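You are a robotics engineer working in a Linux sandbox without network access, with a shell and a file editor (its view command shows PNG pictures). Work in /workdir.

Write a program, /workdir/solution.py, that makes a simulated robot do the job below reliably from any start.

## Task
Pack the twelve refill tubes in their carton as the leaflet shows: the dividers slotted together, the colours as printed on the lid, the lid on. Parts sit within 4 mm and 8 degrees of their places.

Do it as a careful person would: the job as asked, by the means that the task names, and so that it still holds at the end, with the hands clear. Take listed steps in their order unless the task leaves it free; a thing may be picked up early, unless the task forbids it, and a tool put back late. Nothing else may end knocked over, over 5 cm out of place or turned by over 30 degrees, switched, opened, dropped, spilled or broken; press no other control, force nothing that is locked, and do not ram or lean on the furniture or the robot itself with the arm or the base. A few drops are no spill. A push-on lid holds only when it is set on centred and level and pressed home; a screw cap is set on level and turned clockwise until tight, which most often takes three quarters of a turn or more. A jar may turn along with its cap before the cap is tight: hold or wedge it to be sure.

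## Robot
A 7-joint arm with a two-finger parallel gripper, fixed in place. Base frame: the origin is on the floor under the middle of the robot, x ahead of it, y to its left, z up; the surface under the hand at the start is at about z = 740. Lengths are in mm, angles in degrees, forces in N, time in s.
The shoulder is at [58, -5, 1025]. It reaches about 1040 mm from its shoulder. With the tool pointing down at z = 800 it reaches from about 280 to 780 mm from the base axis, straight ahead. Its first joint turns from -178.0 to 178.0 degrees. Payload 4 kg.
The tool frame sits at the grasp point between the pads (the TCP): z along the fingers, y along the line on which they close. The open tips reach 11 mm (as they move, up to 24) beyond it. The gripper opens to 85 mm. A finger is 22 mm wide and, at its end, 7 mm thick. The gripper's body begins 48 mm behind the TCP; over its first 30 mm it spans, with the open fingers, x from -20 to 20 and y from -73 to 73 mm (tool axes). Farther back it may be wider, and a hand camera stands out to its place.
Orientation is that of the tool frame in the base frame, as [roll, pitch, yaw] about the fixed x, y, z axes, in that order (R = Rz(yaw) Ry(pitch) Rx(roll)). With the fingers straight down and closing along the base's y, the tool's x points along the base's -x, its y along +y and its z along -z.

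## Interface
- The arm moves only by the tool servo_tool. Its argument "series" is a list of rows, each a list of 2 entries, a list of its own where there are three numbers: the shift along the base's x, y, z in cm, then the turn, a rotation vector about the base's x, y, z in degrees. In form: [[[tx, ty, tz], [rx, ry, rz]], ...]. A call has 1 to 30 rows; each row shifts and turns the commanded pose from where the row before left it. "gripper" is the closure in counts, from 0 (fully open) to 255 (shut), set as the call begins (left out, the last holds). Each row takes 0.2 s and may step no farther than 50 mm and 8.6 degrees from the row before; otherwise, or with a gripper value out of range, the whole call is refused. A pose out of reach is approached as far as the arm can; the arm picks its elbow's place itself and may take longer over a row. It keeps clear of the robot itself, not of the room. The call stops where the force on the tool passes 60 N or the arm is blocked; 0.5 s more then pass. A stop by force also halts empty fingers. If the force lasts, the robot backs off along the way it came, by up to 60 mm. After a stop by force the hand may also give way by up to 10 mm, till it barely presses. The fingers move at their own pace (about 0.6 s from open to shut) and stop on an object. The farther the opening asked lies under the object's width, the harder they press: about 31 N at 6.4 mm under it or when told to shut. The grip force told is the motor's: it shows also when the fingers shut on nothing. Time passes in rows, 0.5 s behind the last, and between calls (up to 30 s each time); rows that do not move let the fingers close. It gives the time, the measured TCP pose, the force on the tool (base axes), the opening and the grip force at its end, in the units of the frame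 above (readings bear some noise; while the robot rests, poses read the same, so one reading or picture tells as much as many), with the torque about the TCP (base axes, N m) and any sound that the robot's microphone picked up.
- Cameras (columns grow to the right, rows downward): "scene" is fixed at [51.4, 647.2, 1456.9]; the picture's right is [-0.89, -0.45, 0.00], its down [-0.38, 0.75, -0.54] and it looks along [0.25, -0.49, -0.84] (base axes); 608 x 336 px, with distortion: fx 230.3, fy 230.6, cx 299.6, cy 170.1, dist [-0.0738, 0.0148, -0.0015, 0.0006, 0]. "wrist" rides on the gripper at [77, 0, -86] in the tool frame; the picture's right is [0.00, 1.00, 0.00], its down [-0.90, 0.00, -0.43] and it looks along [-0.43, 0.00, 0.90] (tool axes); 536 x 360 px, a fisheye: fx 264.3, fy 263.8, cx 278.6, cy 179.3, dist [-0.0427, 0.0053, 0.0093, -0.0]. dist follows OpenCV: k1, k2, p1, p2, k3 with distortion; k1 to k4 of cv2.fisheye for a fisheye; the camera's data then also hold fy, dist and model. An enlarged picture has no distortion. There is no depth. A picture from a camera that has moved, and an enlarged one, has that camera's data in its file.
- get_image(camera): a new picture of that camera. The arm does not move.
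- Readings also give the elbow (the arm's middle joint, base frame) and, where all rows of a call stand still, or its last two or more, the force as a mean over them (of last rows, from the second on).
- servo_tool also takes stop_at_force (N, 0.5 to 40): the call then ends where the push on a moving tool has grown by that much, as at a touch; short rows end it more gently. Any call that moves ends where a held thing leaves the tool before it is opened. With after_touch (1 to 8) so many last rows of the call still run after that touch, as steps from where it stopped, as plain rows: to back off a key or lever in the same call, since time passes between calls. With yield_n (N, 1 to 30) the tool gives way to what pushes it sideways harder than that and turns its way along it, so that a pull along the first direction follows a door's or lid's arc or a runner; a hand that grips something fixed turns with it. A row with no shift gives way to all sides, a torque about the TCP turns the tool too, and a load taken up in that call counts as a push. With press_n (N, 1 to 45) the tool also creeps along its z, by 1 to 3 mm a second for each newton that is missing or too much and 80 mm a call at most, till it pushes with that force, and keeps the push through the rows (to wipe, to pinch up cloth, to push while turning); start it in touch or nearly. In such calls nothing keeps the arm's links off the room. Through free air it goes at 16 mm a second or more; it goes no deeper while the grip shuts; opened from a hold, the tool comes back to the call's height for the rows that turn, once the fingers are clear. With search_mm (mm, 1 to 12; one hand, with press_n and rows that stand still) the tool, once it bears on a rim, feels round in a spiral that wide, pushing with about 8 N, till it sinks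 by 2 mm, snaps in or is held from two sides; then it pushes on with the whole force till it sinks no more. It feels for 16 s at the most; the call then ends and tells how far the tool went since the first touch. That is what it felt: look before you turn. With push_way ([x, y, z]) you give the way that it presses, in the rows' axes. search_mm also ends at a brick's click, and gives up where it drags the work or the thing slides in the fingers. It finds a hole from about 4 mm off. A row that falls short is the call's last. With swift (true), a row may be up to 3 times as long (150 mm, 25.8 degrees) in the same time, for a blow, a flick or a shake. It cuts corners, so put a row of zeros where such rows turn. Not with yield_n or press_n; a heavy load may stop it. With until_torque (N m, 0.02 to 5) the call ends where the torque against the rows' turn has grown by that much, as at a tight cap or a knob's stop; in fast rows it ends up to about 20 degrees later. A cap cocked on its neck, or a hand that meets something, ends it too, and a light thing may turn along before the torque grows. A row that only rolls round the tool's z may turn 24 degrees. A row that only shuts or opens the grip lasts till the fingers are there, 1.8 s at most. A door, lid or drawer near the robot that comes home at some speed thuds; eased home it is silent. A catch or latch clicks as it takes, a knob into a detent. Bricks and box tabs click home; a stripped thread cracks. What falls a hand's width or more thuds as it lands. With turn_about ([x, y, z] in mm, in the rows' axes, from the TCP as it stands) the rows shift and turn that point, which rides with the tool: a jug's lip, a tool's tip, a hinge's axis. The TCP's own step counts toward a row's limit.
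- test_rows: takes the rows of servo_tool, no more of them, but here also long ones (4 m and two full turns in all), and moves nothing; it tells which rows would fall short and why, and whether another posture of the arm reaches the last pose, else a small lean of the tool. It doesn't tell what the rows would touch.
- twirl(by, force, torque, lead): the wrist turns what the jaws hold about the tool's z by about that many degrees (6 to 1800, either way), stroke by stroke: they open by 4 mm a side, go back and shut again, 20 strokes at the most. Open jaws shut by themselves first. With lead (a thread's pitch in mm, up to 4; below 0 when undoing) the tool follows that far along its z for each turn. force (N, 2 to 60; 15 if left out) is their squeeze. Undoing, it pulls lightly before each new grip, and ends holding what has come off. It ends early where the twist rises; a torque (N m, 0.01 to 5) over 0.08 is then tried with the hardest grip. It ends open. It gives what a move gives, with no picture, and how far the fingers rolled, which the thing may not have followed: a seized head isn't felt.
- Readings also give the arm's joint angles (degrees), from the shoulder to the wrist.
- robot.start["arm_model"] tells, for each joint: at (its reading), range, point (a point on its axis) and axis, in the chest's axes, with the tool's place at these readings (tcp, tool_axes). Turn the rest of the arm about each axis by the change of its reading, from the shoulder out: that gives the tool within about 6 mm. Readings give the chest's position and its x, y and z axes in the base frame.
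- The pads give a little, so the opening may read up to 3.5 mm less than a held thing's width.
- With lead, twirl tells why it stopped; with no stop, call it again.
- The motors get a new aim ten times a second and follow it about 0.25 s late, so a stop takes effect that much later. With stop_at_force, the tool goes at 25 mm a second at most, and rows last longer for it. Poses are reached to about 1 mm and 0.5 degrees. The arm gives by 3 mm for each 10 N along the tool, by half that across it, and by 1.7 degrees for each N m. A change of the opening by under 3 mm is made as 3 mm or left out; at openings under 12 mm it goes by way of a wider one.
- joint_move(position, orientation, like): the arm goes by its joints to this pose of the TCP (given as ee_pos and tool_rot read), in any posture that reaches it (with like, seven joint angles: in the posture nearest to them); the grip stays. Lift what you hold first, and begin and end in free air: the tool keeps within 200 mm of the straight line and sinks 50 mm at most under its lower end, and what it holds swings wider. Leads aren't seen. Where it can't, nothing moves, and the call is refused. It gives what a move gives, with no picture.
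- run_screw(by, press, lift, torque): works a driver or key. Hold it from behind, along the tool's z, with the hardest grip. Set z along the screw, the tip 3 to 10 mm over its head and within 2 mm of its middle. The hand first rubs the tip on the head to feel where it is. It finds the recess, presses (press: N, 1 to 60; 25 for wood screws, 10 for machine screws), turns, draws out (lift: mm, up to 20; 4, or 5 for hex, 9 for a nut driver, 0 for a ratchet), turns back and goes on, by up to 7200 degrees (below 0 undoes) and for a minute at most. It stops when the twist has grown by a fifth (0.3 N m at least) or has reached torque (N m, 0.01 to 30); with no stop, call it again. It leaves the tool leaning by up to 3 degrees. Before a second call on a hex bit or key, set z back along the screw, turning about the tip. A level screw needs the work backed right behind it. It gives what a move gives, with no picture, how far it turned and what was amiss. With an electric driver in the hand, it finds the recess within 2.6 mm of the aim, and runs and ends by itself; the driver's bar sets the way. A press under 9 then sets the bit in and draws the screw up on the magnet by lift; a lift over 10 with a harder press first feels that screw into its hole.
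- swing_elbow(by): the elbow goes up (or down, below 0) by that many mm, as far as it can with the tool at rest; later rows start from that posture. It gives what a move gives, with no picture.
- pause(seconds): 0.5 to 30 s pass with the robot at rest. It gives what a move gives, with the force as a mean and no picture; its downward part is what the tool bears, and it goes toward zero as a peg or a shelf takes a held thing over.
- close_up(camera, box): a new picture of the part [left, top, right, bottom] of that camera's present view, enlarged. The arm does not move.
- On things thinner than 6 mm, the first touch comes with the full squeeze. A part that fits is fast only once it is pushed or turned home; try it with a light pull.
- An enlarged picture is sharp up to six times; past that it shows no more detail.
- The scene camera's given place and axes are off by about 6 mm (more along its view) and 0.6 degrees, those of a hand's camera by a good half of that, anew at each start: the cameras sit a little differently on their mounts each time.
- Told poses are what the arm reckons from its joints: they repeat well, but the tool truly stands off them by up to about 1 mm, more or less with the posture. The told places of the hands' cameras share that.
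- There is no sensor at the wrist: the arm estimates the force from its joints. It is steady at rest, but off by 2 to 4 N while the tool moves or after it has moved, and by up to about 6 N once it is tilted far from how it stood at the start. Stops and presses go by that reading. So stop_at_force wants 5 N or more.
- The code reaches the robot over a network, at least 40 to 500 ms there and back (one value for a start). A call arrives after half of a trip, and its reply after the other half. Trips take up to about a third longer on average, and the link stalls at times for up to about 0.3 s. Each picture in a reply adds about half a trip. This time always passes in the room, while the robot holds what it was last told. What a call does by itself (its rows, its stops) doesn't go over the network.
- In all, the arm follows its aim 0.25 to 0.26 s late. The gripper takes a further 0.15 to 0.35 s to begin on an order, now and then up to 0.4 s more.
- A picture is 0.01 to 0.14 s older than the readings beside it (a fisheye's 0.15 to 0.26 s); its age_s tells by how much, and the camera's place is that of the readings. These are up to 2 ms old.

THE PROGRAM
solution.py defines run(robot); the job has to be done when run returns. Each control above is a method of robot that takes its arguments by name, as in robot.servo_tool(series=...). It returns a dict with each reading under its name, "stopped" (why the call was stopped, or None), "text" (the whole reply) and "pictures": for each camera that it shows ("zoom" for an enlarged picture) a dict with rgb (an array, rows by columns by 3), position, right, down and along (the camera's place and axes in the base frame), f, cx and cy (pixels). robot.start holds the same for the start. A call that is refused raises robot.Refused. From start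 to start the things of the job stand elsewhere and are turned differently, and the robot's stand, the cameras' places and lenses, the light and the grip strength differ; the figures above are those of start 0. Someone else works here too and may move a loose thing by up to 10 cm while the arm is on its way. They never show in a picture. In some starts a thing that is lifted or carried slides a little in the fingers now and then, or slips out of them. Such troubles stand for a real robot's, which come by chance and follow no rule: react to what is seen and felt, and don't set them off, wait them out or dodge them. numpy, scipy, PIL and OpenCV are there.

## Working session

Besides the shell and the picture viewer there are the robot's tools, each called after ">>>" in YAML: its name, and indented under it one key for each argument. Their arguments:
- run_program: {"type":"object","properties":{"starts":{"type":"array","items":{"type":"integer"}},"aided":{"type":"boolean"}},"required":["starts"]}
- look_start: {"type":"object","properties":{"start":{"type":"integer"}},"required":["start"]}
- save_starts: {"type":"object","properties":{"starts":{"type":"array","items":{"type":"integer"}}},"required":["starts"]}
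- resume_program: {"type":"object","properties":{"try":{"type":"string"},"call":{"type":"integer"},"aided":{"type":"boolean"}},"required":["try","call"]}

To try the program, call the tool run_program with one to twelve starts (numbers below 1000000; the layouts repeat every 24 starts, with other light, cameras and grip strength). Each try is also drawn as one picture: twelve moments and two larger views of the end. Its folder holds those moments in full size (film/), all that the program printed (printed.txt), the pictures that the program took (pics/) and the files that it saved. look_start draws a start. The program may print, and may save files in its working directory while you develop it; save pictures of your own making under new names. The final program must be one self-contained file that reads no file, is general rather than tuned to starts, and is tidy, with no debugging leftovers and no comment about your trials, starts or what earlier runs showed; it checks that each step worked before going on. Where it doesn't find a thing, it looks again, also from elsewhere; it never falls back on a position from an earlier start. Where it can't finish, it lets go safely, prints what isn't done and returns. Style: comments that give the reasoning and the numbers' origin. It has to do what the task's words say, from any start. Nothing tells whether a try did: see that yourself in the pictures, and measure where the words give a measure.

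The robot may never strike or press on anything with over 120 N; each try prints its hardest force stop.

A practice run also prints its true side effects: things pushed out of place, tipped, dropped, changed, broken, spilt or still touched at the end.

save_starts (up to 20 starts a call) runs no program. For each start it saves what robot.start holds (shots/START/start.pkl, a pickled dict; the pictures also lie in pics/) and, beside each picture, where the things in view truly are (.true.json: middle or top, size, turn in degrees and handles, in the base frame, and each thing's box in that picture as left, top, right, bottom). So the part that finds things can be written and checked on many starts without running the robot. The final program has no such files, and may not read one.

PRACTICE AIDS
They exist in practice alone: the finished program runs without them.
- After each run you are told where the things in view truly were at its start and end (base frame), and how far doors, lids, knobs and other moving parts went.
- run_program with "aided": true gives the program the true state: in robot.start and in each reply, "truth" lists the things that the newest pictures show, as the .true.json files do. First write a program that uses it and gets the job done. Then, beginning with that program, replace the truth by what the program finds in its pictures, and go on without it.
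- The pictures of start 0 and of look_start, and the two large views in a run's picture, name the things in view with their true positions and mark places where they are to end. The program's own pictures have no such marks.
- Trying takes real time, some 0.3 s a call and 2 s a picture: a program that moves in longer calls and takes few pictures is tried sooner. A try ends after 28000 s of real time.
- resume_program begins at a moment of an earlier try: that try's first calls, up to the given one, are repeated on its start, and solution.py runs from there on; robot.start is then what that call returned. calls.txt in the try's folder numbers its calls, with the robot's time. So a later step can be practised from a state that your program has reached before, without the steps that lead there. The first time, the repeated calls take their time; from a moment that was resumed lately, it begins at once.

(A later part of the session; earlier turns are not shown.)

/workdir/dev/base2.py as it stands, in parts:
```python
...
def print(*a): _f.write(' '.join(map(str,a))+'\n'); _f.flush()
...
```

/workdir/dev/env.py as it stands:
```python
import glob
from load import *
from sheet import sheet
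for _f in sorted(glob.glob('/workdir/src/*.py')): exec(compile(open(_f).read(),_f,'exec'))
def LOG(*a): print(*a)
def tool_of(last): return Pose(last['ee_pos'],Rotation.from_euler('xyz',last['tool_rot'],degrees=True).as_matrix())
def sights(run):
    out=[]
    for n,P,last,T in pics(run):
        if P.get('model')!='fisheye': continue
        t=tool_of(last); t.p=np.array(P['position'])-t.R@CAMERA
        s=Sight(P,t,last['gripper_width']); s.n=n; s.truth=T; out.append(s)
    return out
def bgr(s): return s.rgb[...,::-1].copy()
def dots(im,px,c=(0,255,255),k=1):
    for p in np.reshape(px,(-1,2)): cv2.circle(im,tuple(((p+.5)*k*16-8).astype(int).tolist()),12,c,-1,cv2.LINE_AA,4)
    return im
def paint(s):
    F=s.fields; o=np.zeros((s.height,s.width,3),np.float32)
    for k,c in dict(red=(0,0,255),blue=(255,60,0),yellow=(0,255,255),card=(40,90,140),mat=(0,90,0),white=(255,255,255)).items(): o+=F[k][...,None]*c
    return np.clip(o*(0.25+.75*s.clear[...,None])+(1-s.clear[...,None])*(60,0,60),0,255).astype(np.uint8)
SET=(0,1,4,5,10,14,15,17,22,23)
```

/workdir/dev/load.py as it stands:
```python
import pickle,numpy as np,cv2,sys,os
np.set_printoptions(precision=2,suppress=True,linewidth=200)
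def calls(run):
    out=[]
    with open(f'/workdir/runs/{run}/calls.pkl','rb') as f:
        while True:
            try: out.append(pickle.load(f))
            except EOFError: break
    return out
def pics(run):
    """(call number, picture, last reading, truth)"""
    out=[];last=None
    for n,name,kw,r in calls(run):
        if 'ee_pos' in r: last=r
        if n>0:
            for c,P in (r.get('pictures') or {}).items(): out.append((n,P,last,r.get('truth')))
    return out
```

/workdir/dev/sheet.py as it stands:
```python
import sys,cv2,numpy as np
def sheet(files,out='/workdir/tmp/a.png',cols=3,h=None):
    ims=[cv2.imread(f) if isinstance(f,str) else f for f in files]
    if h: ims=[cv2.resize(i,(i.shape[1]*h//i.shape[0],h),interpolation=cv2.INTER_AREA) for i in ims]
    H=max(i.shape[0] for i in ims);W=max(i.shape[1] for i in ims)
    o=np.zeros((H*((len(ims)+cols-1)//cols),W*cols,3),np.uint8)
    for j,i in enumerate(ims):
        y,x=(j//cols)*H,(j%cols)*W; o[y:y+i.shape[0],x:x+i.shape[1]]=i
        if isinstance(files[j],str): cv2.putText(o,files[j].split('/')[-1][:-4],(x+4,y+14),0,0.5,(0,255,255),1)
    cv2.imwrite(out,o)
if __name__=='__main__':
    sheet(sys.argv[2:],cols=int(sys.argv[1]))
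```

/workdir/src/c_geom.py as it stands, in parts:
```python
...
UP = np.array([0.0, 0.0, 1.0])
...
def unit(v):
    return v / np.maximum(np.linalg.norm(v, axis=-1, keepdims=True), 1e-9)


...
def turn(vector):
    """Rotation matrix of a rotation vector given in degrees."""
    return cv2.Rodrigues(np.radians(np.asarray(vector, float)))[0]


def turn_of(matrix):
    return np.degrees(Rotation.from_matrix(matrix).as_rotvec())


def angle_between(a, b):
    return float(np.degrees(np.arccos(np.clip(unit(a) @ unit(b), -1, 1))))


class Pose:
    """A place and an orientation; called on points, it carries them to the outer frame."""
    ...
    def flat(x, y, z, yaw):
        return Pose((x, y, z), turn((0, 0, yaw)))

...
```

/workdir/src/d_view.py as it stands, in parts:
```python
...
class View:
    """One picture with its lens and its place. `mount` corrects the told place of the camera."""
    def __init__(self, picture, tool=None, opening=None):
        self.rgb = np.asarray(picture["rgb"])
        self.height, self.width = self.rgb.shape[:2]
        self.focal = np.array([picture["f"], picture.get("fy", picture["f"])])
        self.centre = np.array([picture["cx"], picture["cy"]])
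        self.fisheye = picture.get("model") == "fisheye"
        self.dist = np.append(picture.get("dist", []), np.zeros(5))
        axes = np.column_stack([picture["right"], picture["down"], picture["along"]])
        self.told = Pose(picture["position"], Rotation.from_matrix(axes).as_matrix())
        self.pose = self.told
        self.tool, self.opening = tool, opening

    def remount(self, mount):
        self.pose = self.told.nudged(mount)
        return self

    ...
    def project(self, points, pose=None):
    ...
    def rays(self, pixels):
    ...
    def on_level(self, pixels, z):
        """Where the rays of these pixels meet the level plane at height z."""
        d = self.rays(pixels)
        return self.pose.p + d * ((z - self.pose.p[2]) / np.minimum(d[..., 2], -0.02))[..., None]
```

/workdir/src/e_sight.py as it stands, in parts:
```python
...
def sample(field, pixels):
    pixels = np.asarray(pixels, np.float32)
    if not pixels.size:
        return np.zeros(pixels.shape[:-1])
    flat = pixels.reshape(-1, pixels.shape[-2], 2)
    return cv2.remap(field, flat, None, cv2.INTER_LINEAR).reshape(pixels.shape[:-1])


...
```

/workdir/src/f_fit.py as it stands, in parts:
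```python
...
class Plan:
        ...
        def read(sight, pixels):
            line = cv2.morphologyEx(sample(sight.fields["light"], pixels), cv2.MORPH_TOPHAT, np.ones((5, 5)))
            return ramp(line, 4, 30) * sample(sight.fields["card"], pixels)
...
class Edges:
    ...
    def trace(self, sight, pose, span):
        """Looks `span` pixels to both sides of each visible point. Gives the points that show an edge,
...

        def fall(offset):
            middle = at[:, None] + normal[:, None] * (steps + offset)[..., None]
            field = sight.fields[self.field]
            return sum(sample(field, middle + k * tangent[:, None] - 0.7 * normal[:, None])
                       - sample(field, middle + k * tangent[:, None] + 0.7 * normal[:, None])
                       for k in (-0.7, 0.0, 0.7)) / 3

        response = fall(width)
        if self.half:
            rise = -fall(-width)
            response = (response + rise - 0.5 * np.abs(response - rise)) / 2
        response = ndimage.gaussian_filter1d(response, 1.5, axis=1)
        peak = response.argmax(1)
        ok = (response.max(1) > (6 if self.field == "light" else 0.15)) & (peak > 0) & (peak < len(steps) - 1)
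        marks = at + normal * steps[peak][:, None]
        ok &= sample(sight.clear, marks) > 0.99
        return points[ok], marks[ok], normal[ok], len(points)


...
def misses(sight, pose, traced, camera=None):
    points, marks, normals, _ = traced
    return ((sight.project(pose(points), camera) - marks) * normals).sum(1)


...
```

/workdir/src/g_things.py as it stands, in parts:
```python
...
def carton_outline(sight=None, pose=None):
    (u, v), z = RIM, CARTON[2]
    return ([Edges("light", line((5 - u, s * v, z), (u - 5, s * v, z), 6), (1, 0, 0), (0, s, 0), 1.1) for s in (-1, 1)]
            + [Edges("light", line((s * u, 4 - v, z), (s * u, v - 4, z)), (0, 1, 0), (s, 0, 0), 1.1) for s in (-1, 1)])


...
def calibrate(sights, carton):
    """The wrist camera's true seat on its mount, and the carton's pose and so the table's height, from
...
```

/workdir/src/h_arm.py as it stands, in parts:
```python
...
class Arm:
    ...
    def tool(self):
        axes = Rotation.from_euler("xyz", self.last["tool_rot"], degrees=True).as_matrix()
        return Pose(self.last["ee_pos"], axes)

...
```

View /workdir/tmp/a.png

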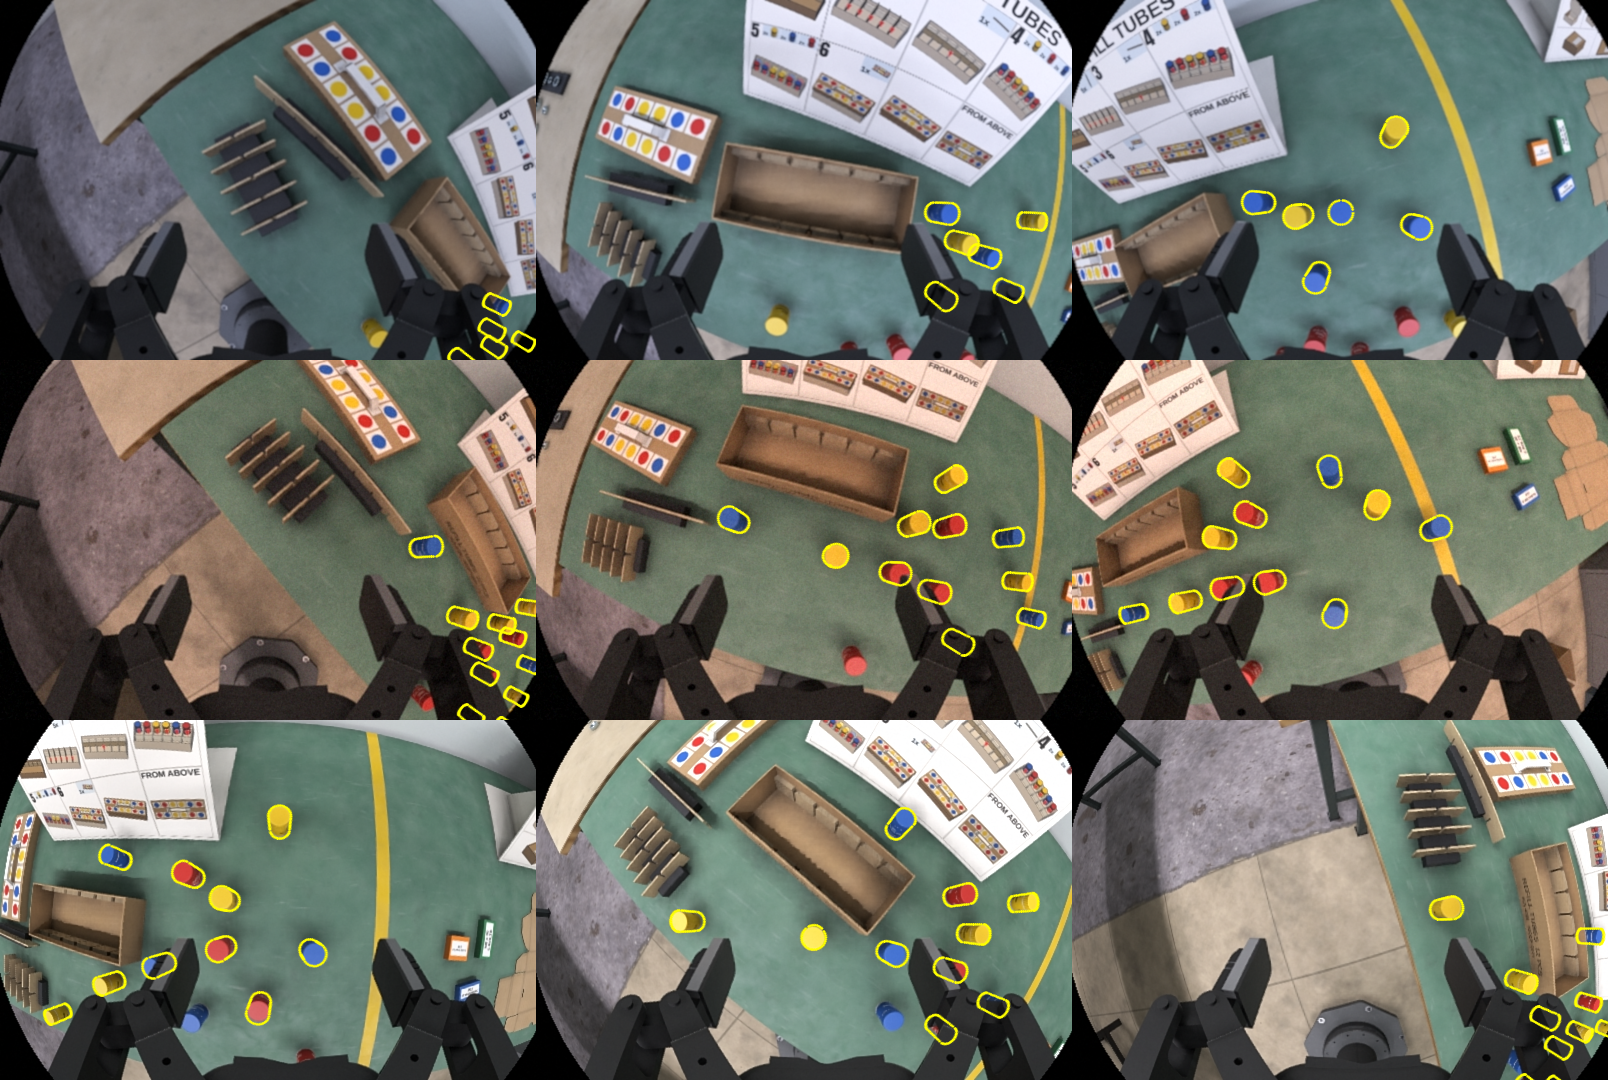

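```bash
cd /workdir/dev && cat > t5.py <<'E'
from env import *
o=[]
for s in SET:
  T=calls(f'010_start{s}')[0][3]['truth']; t=[t for t in T if 'carton' in t['name']][0]
  for mode in (0,1):
    S=sights(f'010_start{s}')
    if mode:
        for x,(n,P,last,_) in zip(S,pics(f'010_start{s}')): x.told.p=np.array(last['ee_pos'])+x.tool.R@CAMERA; x.pose=x.told
    C=Pose.flat(*t['centre'][:2],740,t['yaw'])
    m,C=calibrate(S,C); [x.remount(m) for x in S]
    r=[[misses(x,C,e.trace(x,C,2)) for e in carton_outline()] for x in S]
    print(s,mode,m,C.p-[*t['centre'][:2],740],'mad',np.median(np.abs(np.concatenate(sum(r,[])))).round(3), ' | '.join(' '.join('%.1f'%np.median(a) if len(a)>4 else '-' for a in q) for q in r[3:]))
  if s in (10,14,17):
    for x in S[3:]:
        k=3; im=cv2.resize(bgr(x),None,fx=k,fy=k,interpolation=cv2.INTER_CUBIC)
        for e in carton_outline(): dots(im,e.trace(x,C,2)[1],(0,255,255),k); dots(im,x.project(C(e.points)),(255,0,0),k)
        c=(x.project(C((0,0,70)))*k).astype(int); o.append(im[max(c[1]-330,0):,max(c[0]-420,0):][:660,:840])
sheet([o[i] for i in (0,1,4,8)],cols=2)
E
python3 t5.py
```

```text
0 0 [ 2.   -3.32 -3.07 -0.41  0.29  0.15] [-0.99  0.09 -0.39] mad 0.2 0.0 -0.2 - 0.0 | 0.0 0.2 0.4 0.6 | 0.0 0.0 0.0 -0.4
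0 1 [ 2.01 -2.2  -2.96 -0.22  0.28  0.18] [-0.24 -0.5  -0.68] mad 0.2 -0.2 -0.2 - -0.2 | 0.0 0.0 0.2 0.2 | 0.0 0.0 0.2 -0.2
1 0 [ 1.92 -0.04 -5.82  0.18  0.22  0.04] [ 0.85 -0.58  0.31] mad 0.2 0.0 0.0 0.0 0.7 | 0.0 -0.2 0.4 -0.2 | 0.0 0.0 -0.4 0.7
1 1 [ 1.85  0.14 -6.22  0.2   0.23  0.02] [-0.   -0.33  0.54] mad 0.2 0.0 0.2 0.0 0.8 | 0.0 -0.2 0.4 -0.2 | 0.0 -0.2 -0.2 0.4
4 0 [ 0.44  0.54  0.79 -0.06 -0.04  0.  ] [0.76 0.03 1.14] mad 0.2 -0.2 0.0 0.0 -0.2 | -0.2 0.0 0.2 0.2 | 0.0 0.0 0.2 0.2
4 1 [ 0.48  0.4   1.51 -0.04 -0.05 -0.01] [ 0.18 -0.34  0.1 ] mad 0.2 -0.2 0.0 0.2 -0.1 | 0.0 0.0 0.0 0.2 | -0.2 0.0 0.0 0.0
5 0 [ 1.61 -0.04  5.74 -0.24 -0.1  -0.24] [-0.4  -0.44  1.25] mad 0.2 -0.2 -0.2 - 0.0 | 0.0 -0.2 0.0 0.0 | 0.0 0.0 0.2 0.4
5 1 [ 1.71 -0.09  6.56 -0.21 -0.12 -0.28] [ 0.6  -0.58  0.03] mad 0.2 -0.2 -0.2 - 0.2 | 0.0 -0.2 0.2 0.0 | 0.0 0.0 -0.2 0.6
10 0 [ 0.08  2.67  0.3   0.57  0.11 -0.41] [-2.4  -1.72 -0.48] mad 0.2 0.0 -0.2 0.0 0.0 | 0.2 0.0 0.4 0.6 | 0.0 0.0 0.6 0.0
10 1 [-0.58  3.83 -0.2   0.76  0.29 -0.77] [-2.   -1.08 -0.29] mad 0.2 -0.2 -0.2 -0.1 -0.2 | 0.2 0.0 0.6 0.2 | 0.0 0.0 0.4 0.0
14 0 [ 2.01  2.38 -2.83 -0.25  0.08  0.24] [ 1.24 -1.39  1.61] mad 0.2 -0.2 -0.2 0.2 0.0 | 0.0 -0.2 0.0 0.2 | 0.0 0.2 0.3 0.0
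14 1 [ 2.27  2.59 -2.63 -0.21  0.03  0.3 ] [ 0.44 -1.47  1.23] mad 0.2 -0.2 -0.2 0.2 0.1 | 0.0 -0.2 0.0 0.0 | 0.0 0.0 0.1 0.2
15 0 [-0.97 -2.05  3.02 -0.04  0.11  0.  ] [-0.2  -0.75 -0.48] mad 0.2 -0.2 0.0 - 0.0 | 0.0 -0.2 0.0 0.2 | 0.0 0.0 0.2 0.0
15 1 [-0.88 -1.55  2.16  0.06  0.06  0.01] [-0.07  0.32 -0.01] mad 0.2 -0.2 -0.2 - 0.0 | 0.0 -0.2 0.0 0.2 | 0.0 0.0 0.4 0.0
17 0 [-1.37 -1.62  4.6  -0.27 -0.08 -0.46] [-0.55  0.02 -1.18] mad 0.2 0.0 0.2 0.0 -1.0 | 0.0 0.0 - -1.2 | -0.2 0.0 -0.2 0.0
17 1 [-1.18 -0.32  3.2  -0.05 -0.06 -0.5 ] [-0.    0.57 -0.29] mad 0.2 0.0 0.0 0.2 -1.4 | 0.0 0.0 - -1.2 | -0.2 0.0 -0.6 -0.2
22 0 [ 1.98 -1.33 -7.33 -0.32 -0.17  0.38] [-1.74 -0.92 -0.03] mad 0.2 -0.2 0.0 0.2 - | -0.2 0.0 -0.2 0.3 | 0.0 0.0 0.2 -0.2
22 1 [ 1.95  0.1  -6.79 -0.09 -0.19  0.37] [-1.99  0.07 -0.73] mad 0.2 -0.2 -0.2 0.0 - | -0.2 0.0 0.0 0.0 | -0.2 0.0 0.2 0.0
23 0 [-2.49  1.38  2.43 -0.18 -0.33 -0.2 ] [ 1.35 -0.61  1.15] mad 0.2 -0.2 -0.4 -0.2 0.0 | 0.0 -0.2 0.0 0.2 | 0.0 0.0 0.2 0.0
23 1 [-2.88  1.28  2.54 -0.15 -0.28 -0.24] [ 0.64 -0.1   0.57] mad 0.2 -0.2 -0.4 0.0 0.0 | 0.0 -0.4 0.0 -0.1 | 0.0 0.0 0.2 0.0
```

View /workdir/tmp/a.png

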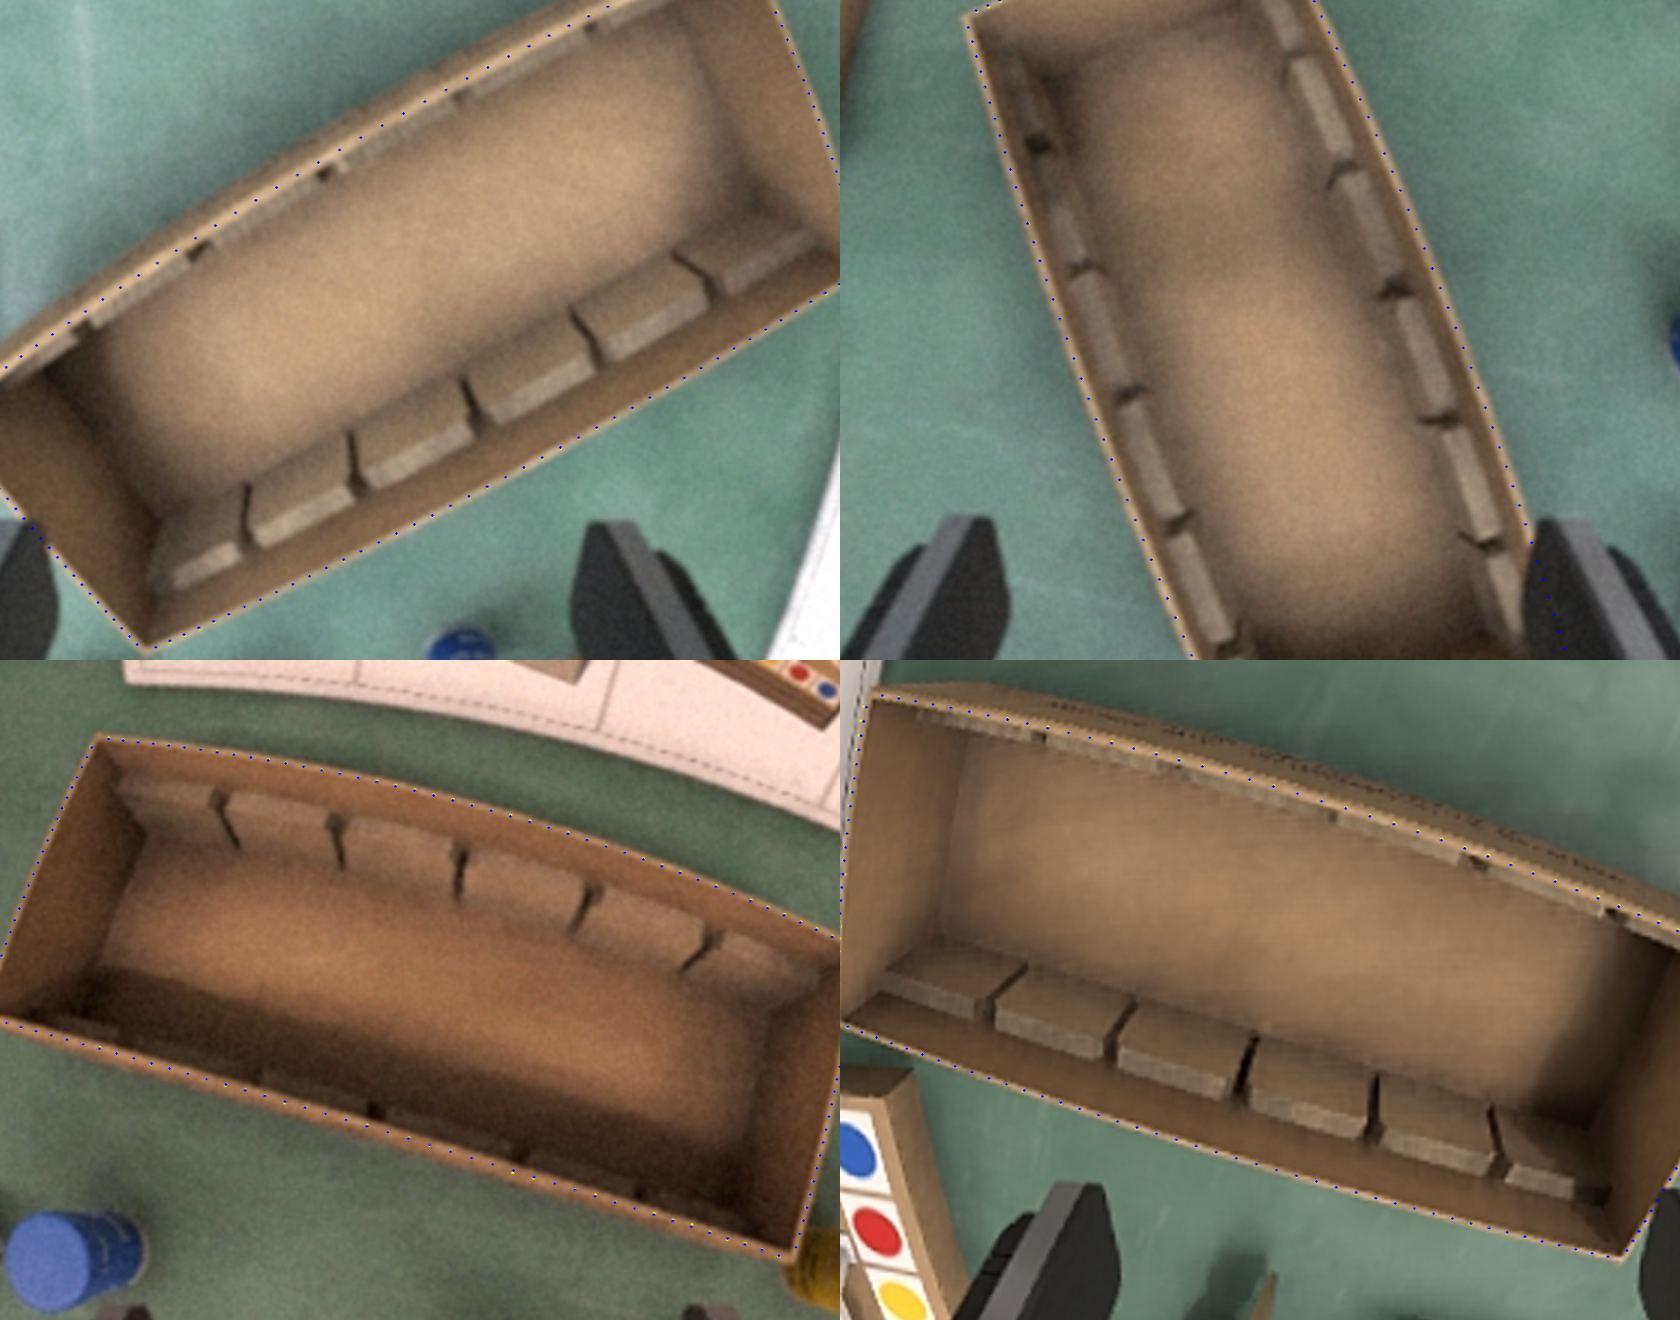

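```bash
cd /workdir && python3 - <<'E'
p='/workdir/src/d_view.py'; s=open(p).read()
s=s.replace("""        self.told = Pose(picture["position"], Rotation.from_matrix(axes).as_matrix())
""","""        # The hand camera's place is reckoned from the TCP, so that what is seen and what is moved to agree.
        self.told = Pose(picture["position"] if tool is None else tool(CAMERA), Rotation.from_matrix(axes).as_matrix())
""")
open(p,'w').write(s)
p='/workdir/dev/env.py'; s=open(p).read()
s=s.replace("t=tool_of(last); t.p=np.array(P['position'])-t.R@CAMERA","t=tool_of(last)")
open(p,'w').write(s)
p='/workdir/src/f_fit.py'; s=open(p).read()
old=s[s.index("        def fall(offset):"):s.index("        ok &= sample(sight.clear, marks)")]
new='''        def read(name, offset):
            middle = at[:, None] + normal[:, None] * (steps + offset)[..., None]
            return sum(sample(sight.fields[name], middle + k * tangent[:, None]) for k in (-0.7, 0.0, 0.7)) / 3

        response = read(self.field, width - 0.7) - read(self.field, width + 0.7)
        if self.half:
            # Against white paper the line's outer side is a step up instead.
            response = np.maximum(response, -response * read("white", width + 2))
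            rise = read(self.field, 0.7 - width) - read(self.field, -0.7 - width)
            response = (response + rise - 0.5 * np.abs(response - rise)) / 2
        response = ndimage.gaussian_filter1d(response, 1.5, axis=1)
        peak = np.clip(response.argmax(1), 1, len(steps) - 2)
        before, top, after = (response[np.arange(len(peak)), peak + k] for k in (-1, 0, 1))
        ok = (top > (6 if self.field == "light" else 0.15)) & (top >= np.maximum(before, after))
        marks = at + normal * (steps[peak] + 0.1 * (after - before) / np.maximum(2 * top - before - after, 1e-6))[:, None]
'''
s=s.replace(old,new).replace("        ok &= sample(sight.clear, marks) > 0.99\n","        ok[ok] = sample(sight.clear, marks[ok]) > 0.99\n")
open(p,'w').write(s)
E
cd dev; python3 t5.py | awk '$2==1'; python3 -c "
from env import *
o=[]
for s in (0,5):
    P=calls(f'010_start{s}')[0][3]['pictures']['scene']; o.append(cv2.resize(P['rgb'][...,::-1],None,fx=1.5,fy=1.5))
    S=sights(f'010_start{s}'); o.append(cv2.resize(bgr(S[3 if s==0 else 2]),None,fx=1.5,fy=1.5))
sheet(o,cols=2)
"
```

```text
0 1 [ 2.   -2.28 -3.05 -0.24  0.28  0.17] [-0.24 -0.49 -0.61] mad 0.15 -0.1 -0.3 - -0.1 | -0.0 -0.1 0.3 0.2 | -0.1 -0.1 0.2 -0.1
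1 1 [ 1.9   0.08 -6.26  0.19  0.22  0.02] [ 0.   -0.32  0.53] mad 0.124 -0.0 0.2 0.0 0.8 | -0.1 -0.2 0.3 -0.1 | -0.1 -0.1 -0.2 0.3
4 1 [ 0.46  0.36  1.53 -0.05 -0.04 -0.01] [ 0.19 -0.33  0.07] mad 0.143 -0.2 -0.1 0.1 -0.1 | -0.1 -0.1 0.1 0.1 | -0.2 -0.1 0.1 0.1
5 1 [ 1.99 -0.16  6.51 -0.22 -0.19 -0.28] [ 0.59 -0.45  0.09] mad 0.116 -0.2 -0.2 - 0.1 | -0.0 -0.2 0.3 -0.1 | -0.0 -0.0 -0.0 0.5
10 1 [ 0.07  2.84  0.57  0.61  0.12 -0.32] [-1.81 -1.22 -1.06] mad 0.228 -0.1 -0.2 -0.1 -0.1 | 0.2 0.1 0.4 0.7 | -0.0 -0.1 0.7 -0.1
14 1 [ 2.34  2.55 -2.78 -0.23  0.02  0.3 ] [ 0.46 -1.47  1.33] mad 0.147 -0.2 -0.2 0.3 0.1 | -0.0 -0.2 0.1 0.0 | 0.0 0.0 0.0 0.1
15 1 [-0.96 -1.54  2.16  0.07  0.08  0.02] [-0.05  0.31 -0.01] mad 0.126 -0.2 -0.2 - -0.0 | 0.0 -0.1 0.0 0.2 | 0.0 -0.0 0.3 0.1
17 1 [-1.18 -0.57  3.21 -0.11 -0.07 -0.51] [-0.13  0.45 -0.37] mad 0.145 -0.0 0.1 0.3 -0.1 | -0.0 -0.1 - 0.1 | -0.3 -0.1 -0.4 -0.1
22 1 [ 1.96 -0.08 -6.95 -0.12 -0.19  0.36] [-1.98  0.07 -0.67] mad 0.155 -0.3 -0.1 -0.0 - | -0.3 0.1 0.1 0.0 | -0.2 -0.1 0.1 0.0
23 1 [-2.88  1.21  2.57 -0.17 -0.28 -0.23] [ 0.63 -0.1   0.54] mad 0.152 -0.1 -0.3 -0.1 -0.1 | -0.1 -0.4 0.0 -0.1 | 0.1 0.0 0.3 -0.0
```

View /workdir/tmp/a.png

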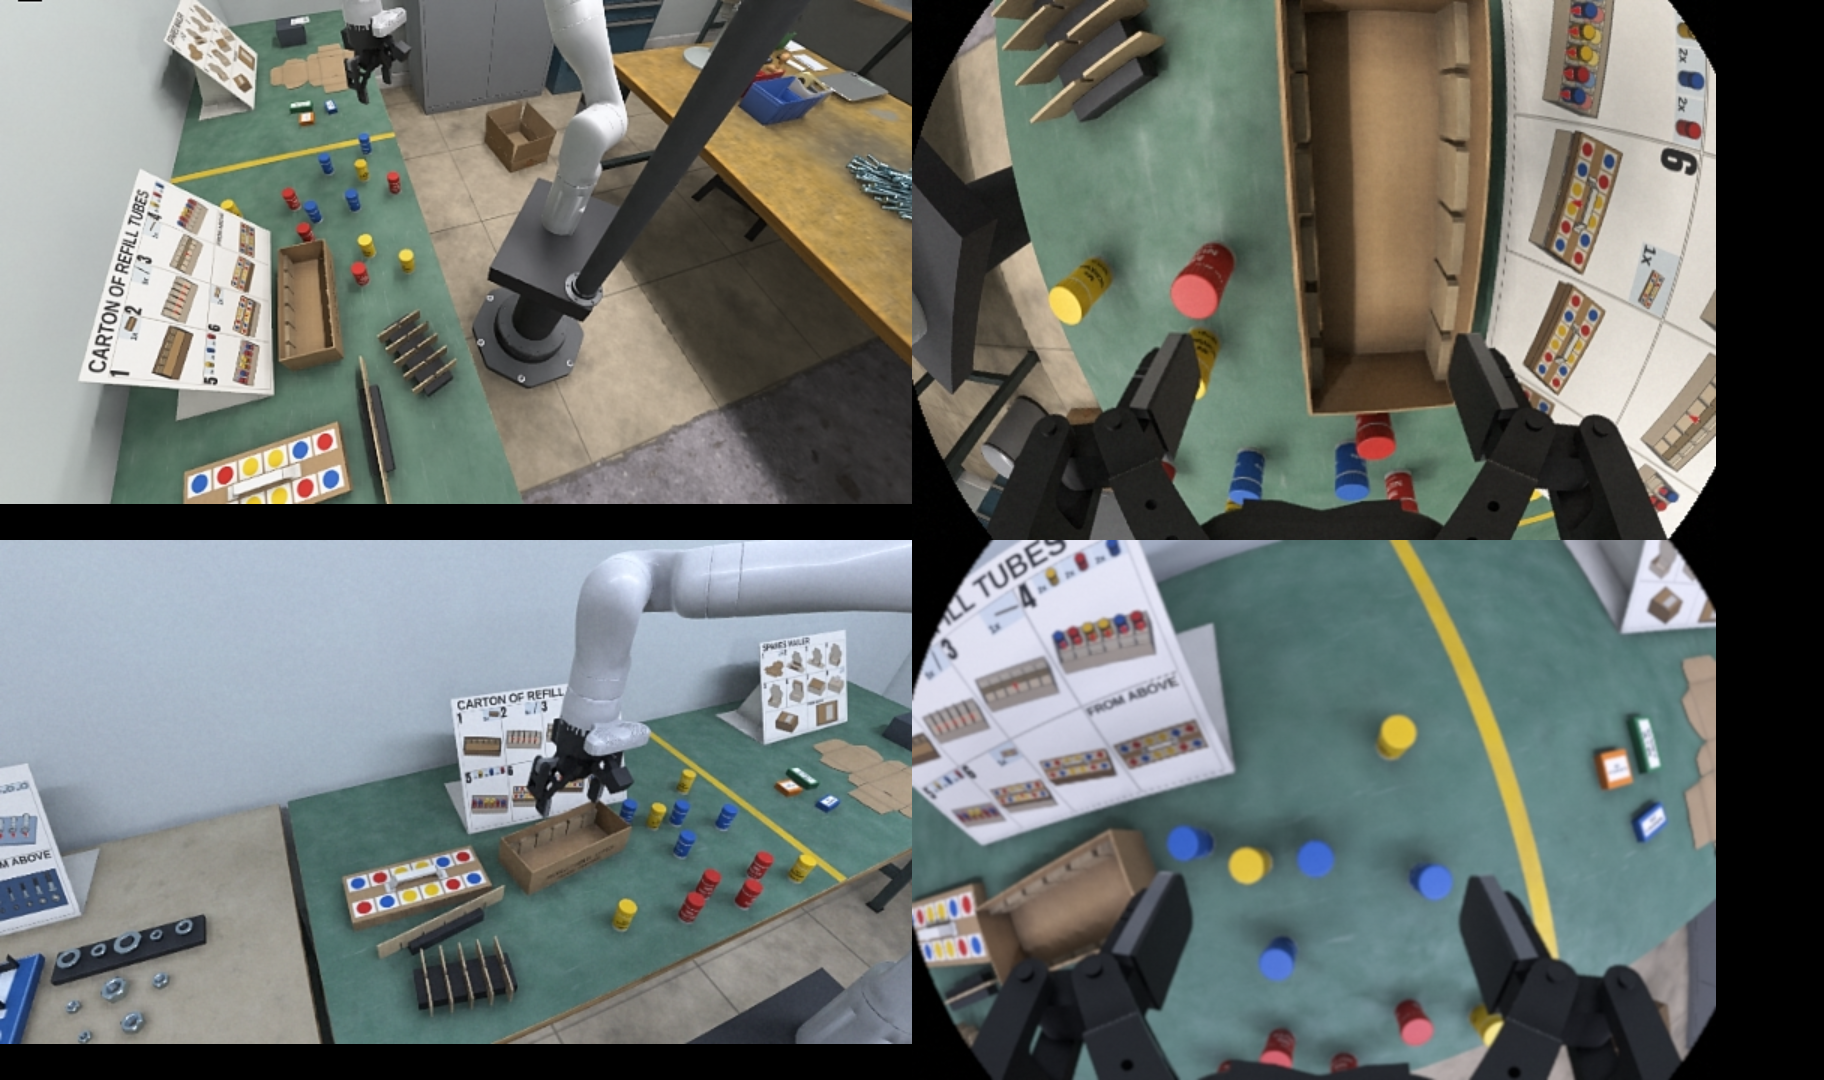

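```bash
cd /workdir/dev; python3 -c "
from env import *
for s,px,o in ((0,[(271,232),(273,393),(141,170),(79,379),(177,419)],0),(5,[(468,833),(452,699),(445,785)],540)):
    V=View(calls(f'010_start{s}')[0][3]['pictures']['scene']); px=(np.array(px)-[0,o])/1.5
    if s==0:
        a,b,f=V.on_level(px[[0,1,4]],740); print(a,b,np.linalg.norm(a-b),np.linalg.norm(f-b)); t=unit(b-a); pairs=((a,px[2]),(b,px[3]))
    else:
        b,f=V.on_level(px[[0,2]],740); t=np.cross(unit(f-b),UP); pairs=((b,px[1]),); print(np.linalg.norm(f-b))
    for base,p in pairs:
        d=V.rays(p); q=V.pose.p+d*((base-V.pose.p)@t)/(d@t); print(q-base,np.hypot(*(q-base)[:2]),angle_between(q-base,UP))
"
```

```text
[715.45 381.19 740.  ] [429.39 688.9  740.  ] 420.1445166905993 192.65966985286946
[111.   103.19 263.15] 151.55487169202075 29.939121540871177
[110.2  102.45 265.66] 150.4688386552212 29.526739317946674
186.9814218248188
[128.03 -10.02 274.29] 128.42197510422483 25.08893050485756
```

```bash
cd /workdir/dev; python3 -c "
from env import *
for s in (0,1,14):
    C=calls(f'010_start{s}'); cmd=tool_of(C[0][3]); prev=tool_of(C[0][3])
    for n,name,kw,r in C[1:]:
        if name=='servo_tool':
            for t,w in kw['series']:
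                cmd=Pose(cmd.p+np.array(t)*10,turn(w)@cmd.R); prev=Pose(prev.p+np.array(t)*10,turn(w)@prev.R)
        if 'ee_pos' in r:
            T=tool_of(r); print(s,n,name[:5],'vs sum',T.p-cmd.p,turn_of(T.R@cmd.R.T),' vs last',T.p-prev.p,turn_of(T.R@prev.R.T)); prev=T
"
```

```text
0 1 servo vs sum [-0.36 -0.35 -0.1 ] [ 0.14 -0.17  0.01]  vs last [-0.36 -0.35 -0.1 ] [ 0.14 -0.17  0.01]
0 3 servo vs sum [-0.74 -0.27  0.  ] [-0.09 -0.27  0.07]  vs last [-0.38  0.08  0.1 ] [-0.3  -0.21  0.06]
0 5 servo vs sum [-0.77  0.28  0.  ] [-0.1   0.01 -0.02]  vs last [-0.03  0.55  0.  ] [-0.18  0.27 -0.09]
0 6 swing vs sum [-0.47  0.38  0.  ] [-0.09  0.09 -0.07]  vs last [0.3 0.1 0. ] [ 0.01  0.09 -0.05]
0 8 servo vs sum [ 0.52 -0.42 -0.5 ] [-0.04 -0.11 -0.14]  vs last [ 0.98 -0.8  -0.5 ] [ 0.07 -0.08 -0.04]
0 10 servo vs sum [ 0.03 -0.02 -1.2 ] [0.14 0.01 0.15]  vs last [-0.49  0.41 -0.7 ] [ 0.21 -0.06  0.3 ]
0 12 servo vs sum [-0.19 -0.12 -1.7 ] [ 0.09  0.06 -0.04]  vs last [-0.22 -0.1  -0.5 ] [ 0.01  0.22 -0.14]
1 1 servo vs sum [0.21 0.04 1.2 ] [-0.08 -0.04 -0.08]  vs last [0.21 0.04 1.2 ] [-0.08 -0.04 -0.08]
1 3 servo vs sum [ 0.15 -0.56  0.4 ] [-0.17 -0.11 -0.27]  vs last [-0.06 -0.6  -0.8 ] [-0.13 -0.03 -0.18]
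1 4 swing vs sum [-0.05 -0.56  0.5 ] [-0.17 -0.11 -0.37]  vs last [-0.2  0.   0.1] [-0.   0.  -0.1]
1 6 servo vs sum [-0.28 -0.37  0.6 ] [ 0.03 -0.26 -0.25]  vs last [-0.23  0.19  0.1 ] [ 0.11 -0.07  0.12]
1 7 swing vs sum [ 0.02 -0.17  0.3 ] [ 0.01 -0.09  0.05]  vs last [ 0.3  0.2 -0.3] [-0.02  0.17  0.3 ]
1 9 servo vs sum [0.49 0.02 0.2 ] [ 0.04 -0.03 -0.24]  vs last [ 0.47  0.2  -0.1 ] [-0.    0.   -0.33]
1 11 servo vs sum [ 0.13 -0.01  0.6 ] [-0.1   0.02  0.08]  vs last [-0.35 -0.04  0.4 ] [-0.13 -0.03  0.33]
1 13 servo vs sum [-0.9   0.38  0.5 ] [-0.06  0.12  0.06]  vs last [-1.03  0.4  -0.1 ] [-0.1   0.03 -0.03]
14 1 servo vs sum [0.36 0.08 0.1 ] [ 0.08 -0.06  0.21]  vs last [0.36 0.08 0.1 ] [ 0.08 -0.06  0.21]
14 3 servo vs sum [0.04 0.18 0.4 ] [-0.22  0.15  0.02]  vs last [-0.33  0.1   0.3 ] [-0.25  0.24 -0.19]
14 5 servo vs sum [-0.11  0.25  1.1 ] [ 0.15  0.16 -0.12]  vs last [-0.14  0.08  0.7 ] [ 0.24 -0.09 -0.14]
14 7 servo vs sum [0.02 0.41 1.  ] [0.2  0.04 0.17]  vs last [ 0.13  0.16 -0.1 ] [0.4  0.04 0.31]
14 9 servo vs sum [ 0.3  -0.02  1.2 ] [0.04 0.01 0.01]  vs last [ 0.28 -0.43  0.2 ] [ 0.03  0.22 -0.15]
14 11 servo vs sum [0.83 0.44 0.6 ] [-0.08 -0.3   0.11]  vs last [ 0.53  0.46 -0.6 ] [-0.09 -0.27  0.11]
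14 12 swing vs sum [ 0.73 -0.06  0.9 ] [-0.12  0.01  0.11]  vs last [-0.1 -0.5  0.3] [-0.04  0.31 -0.  ]
```

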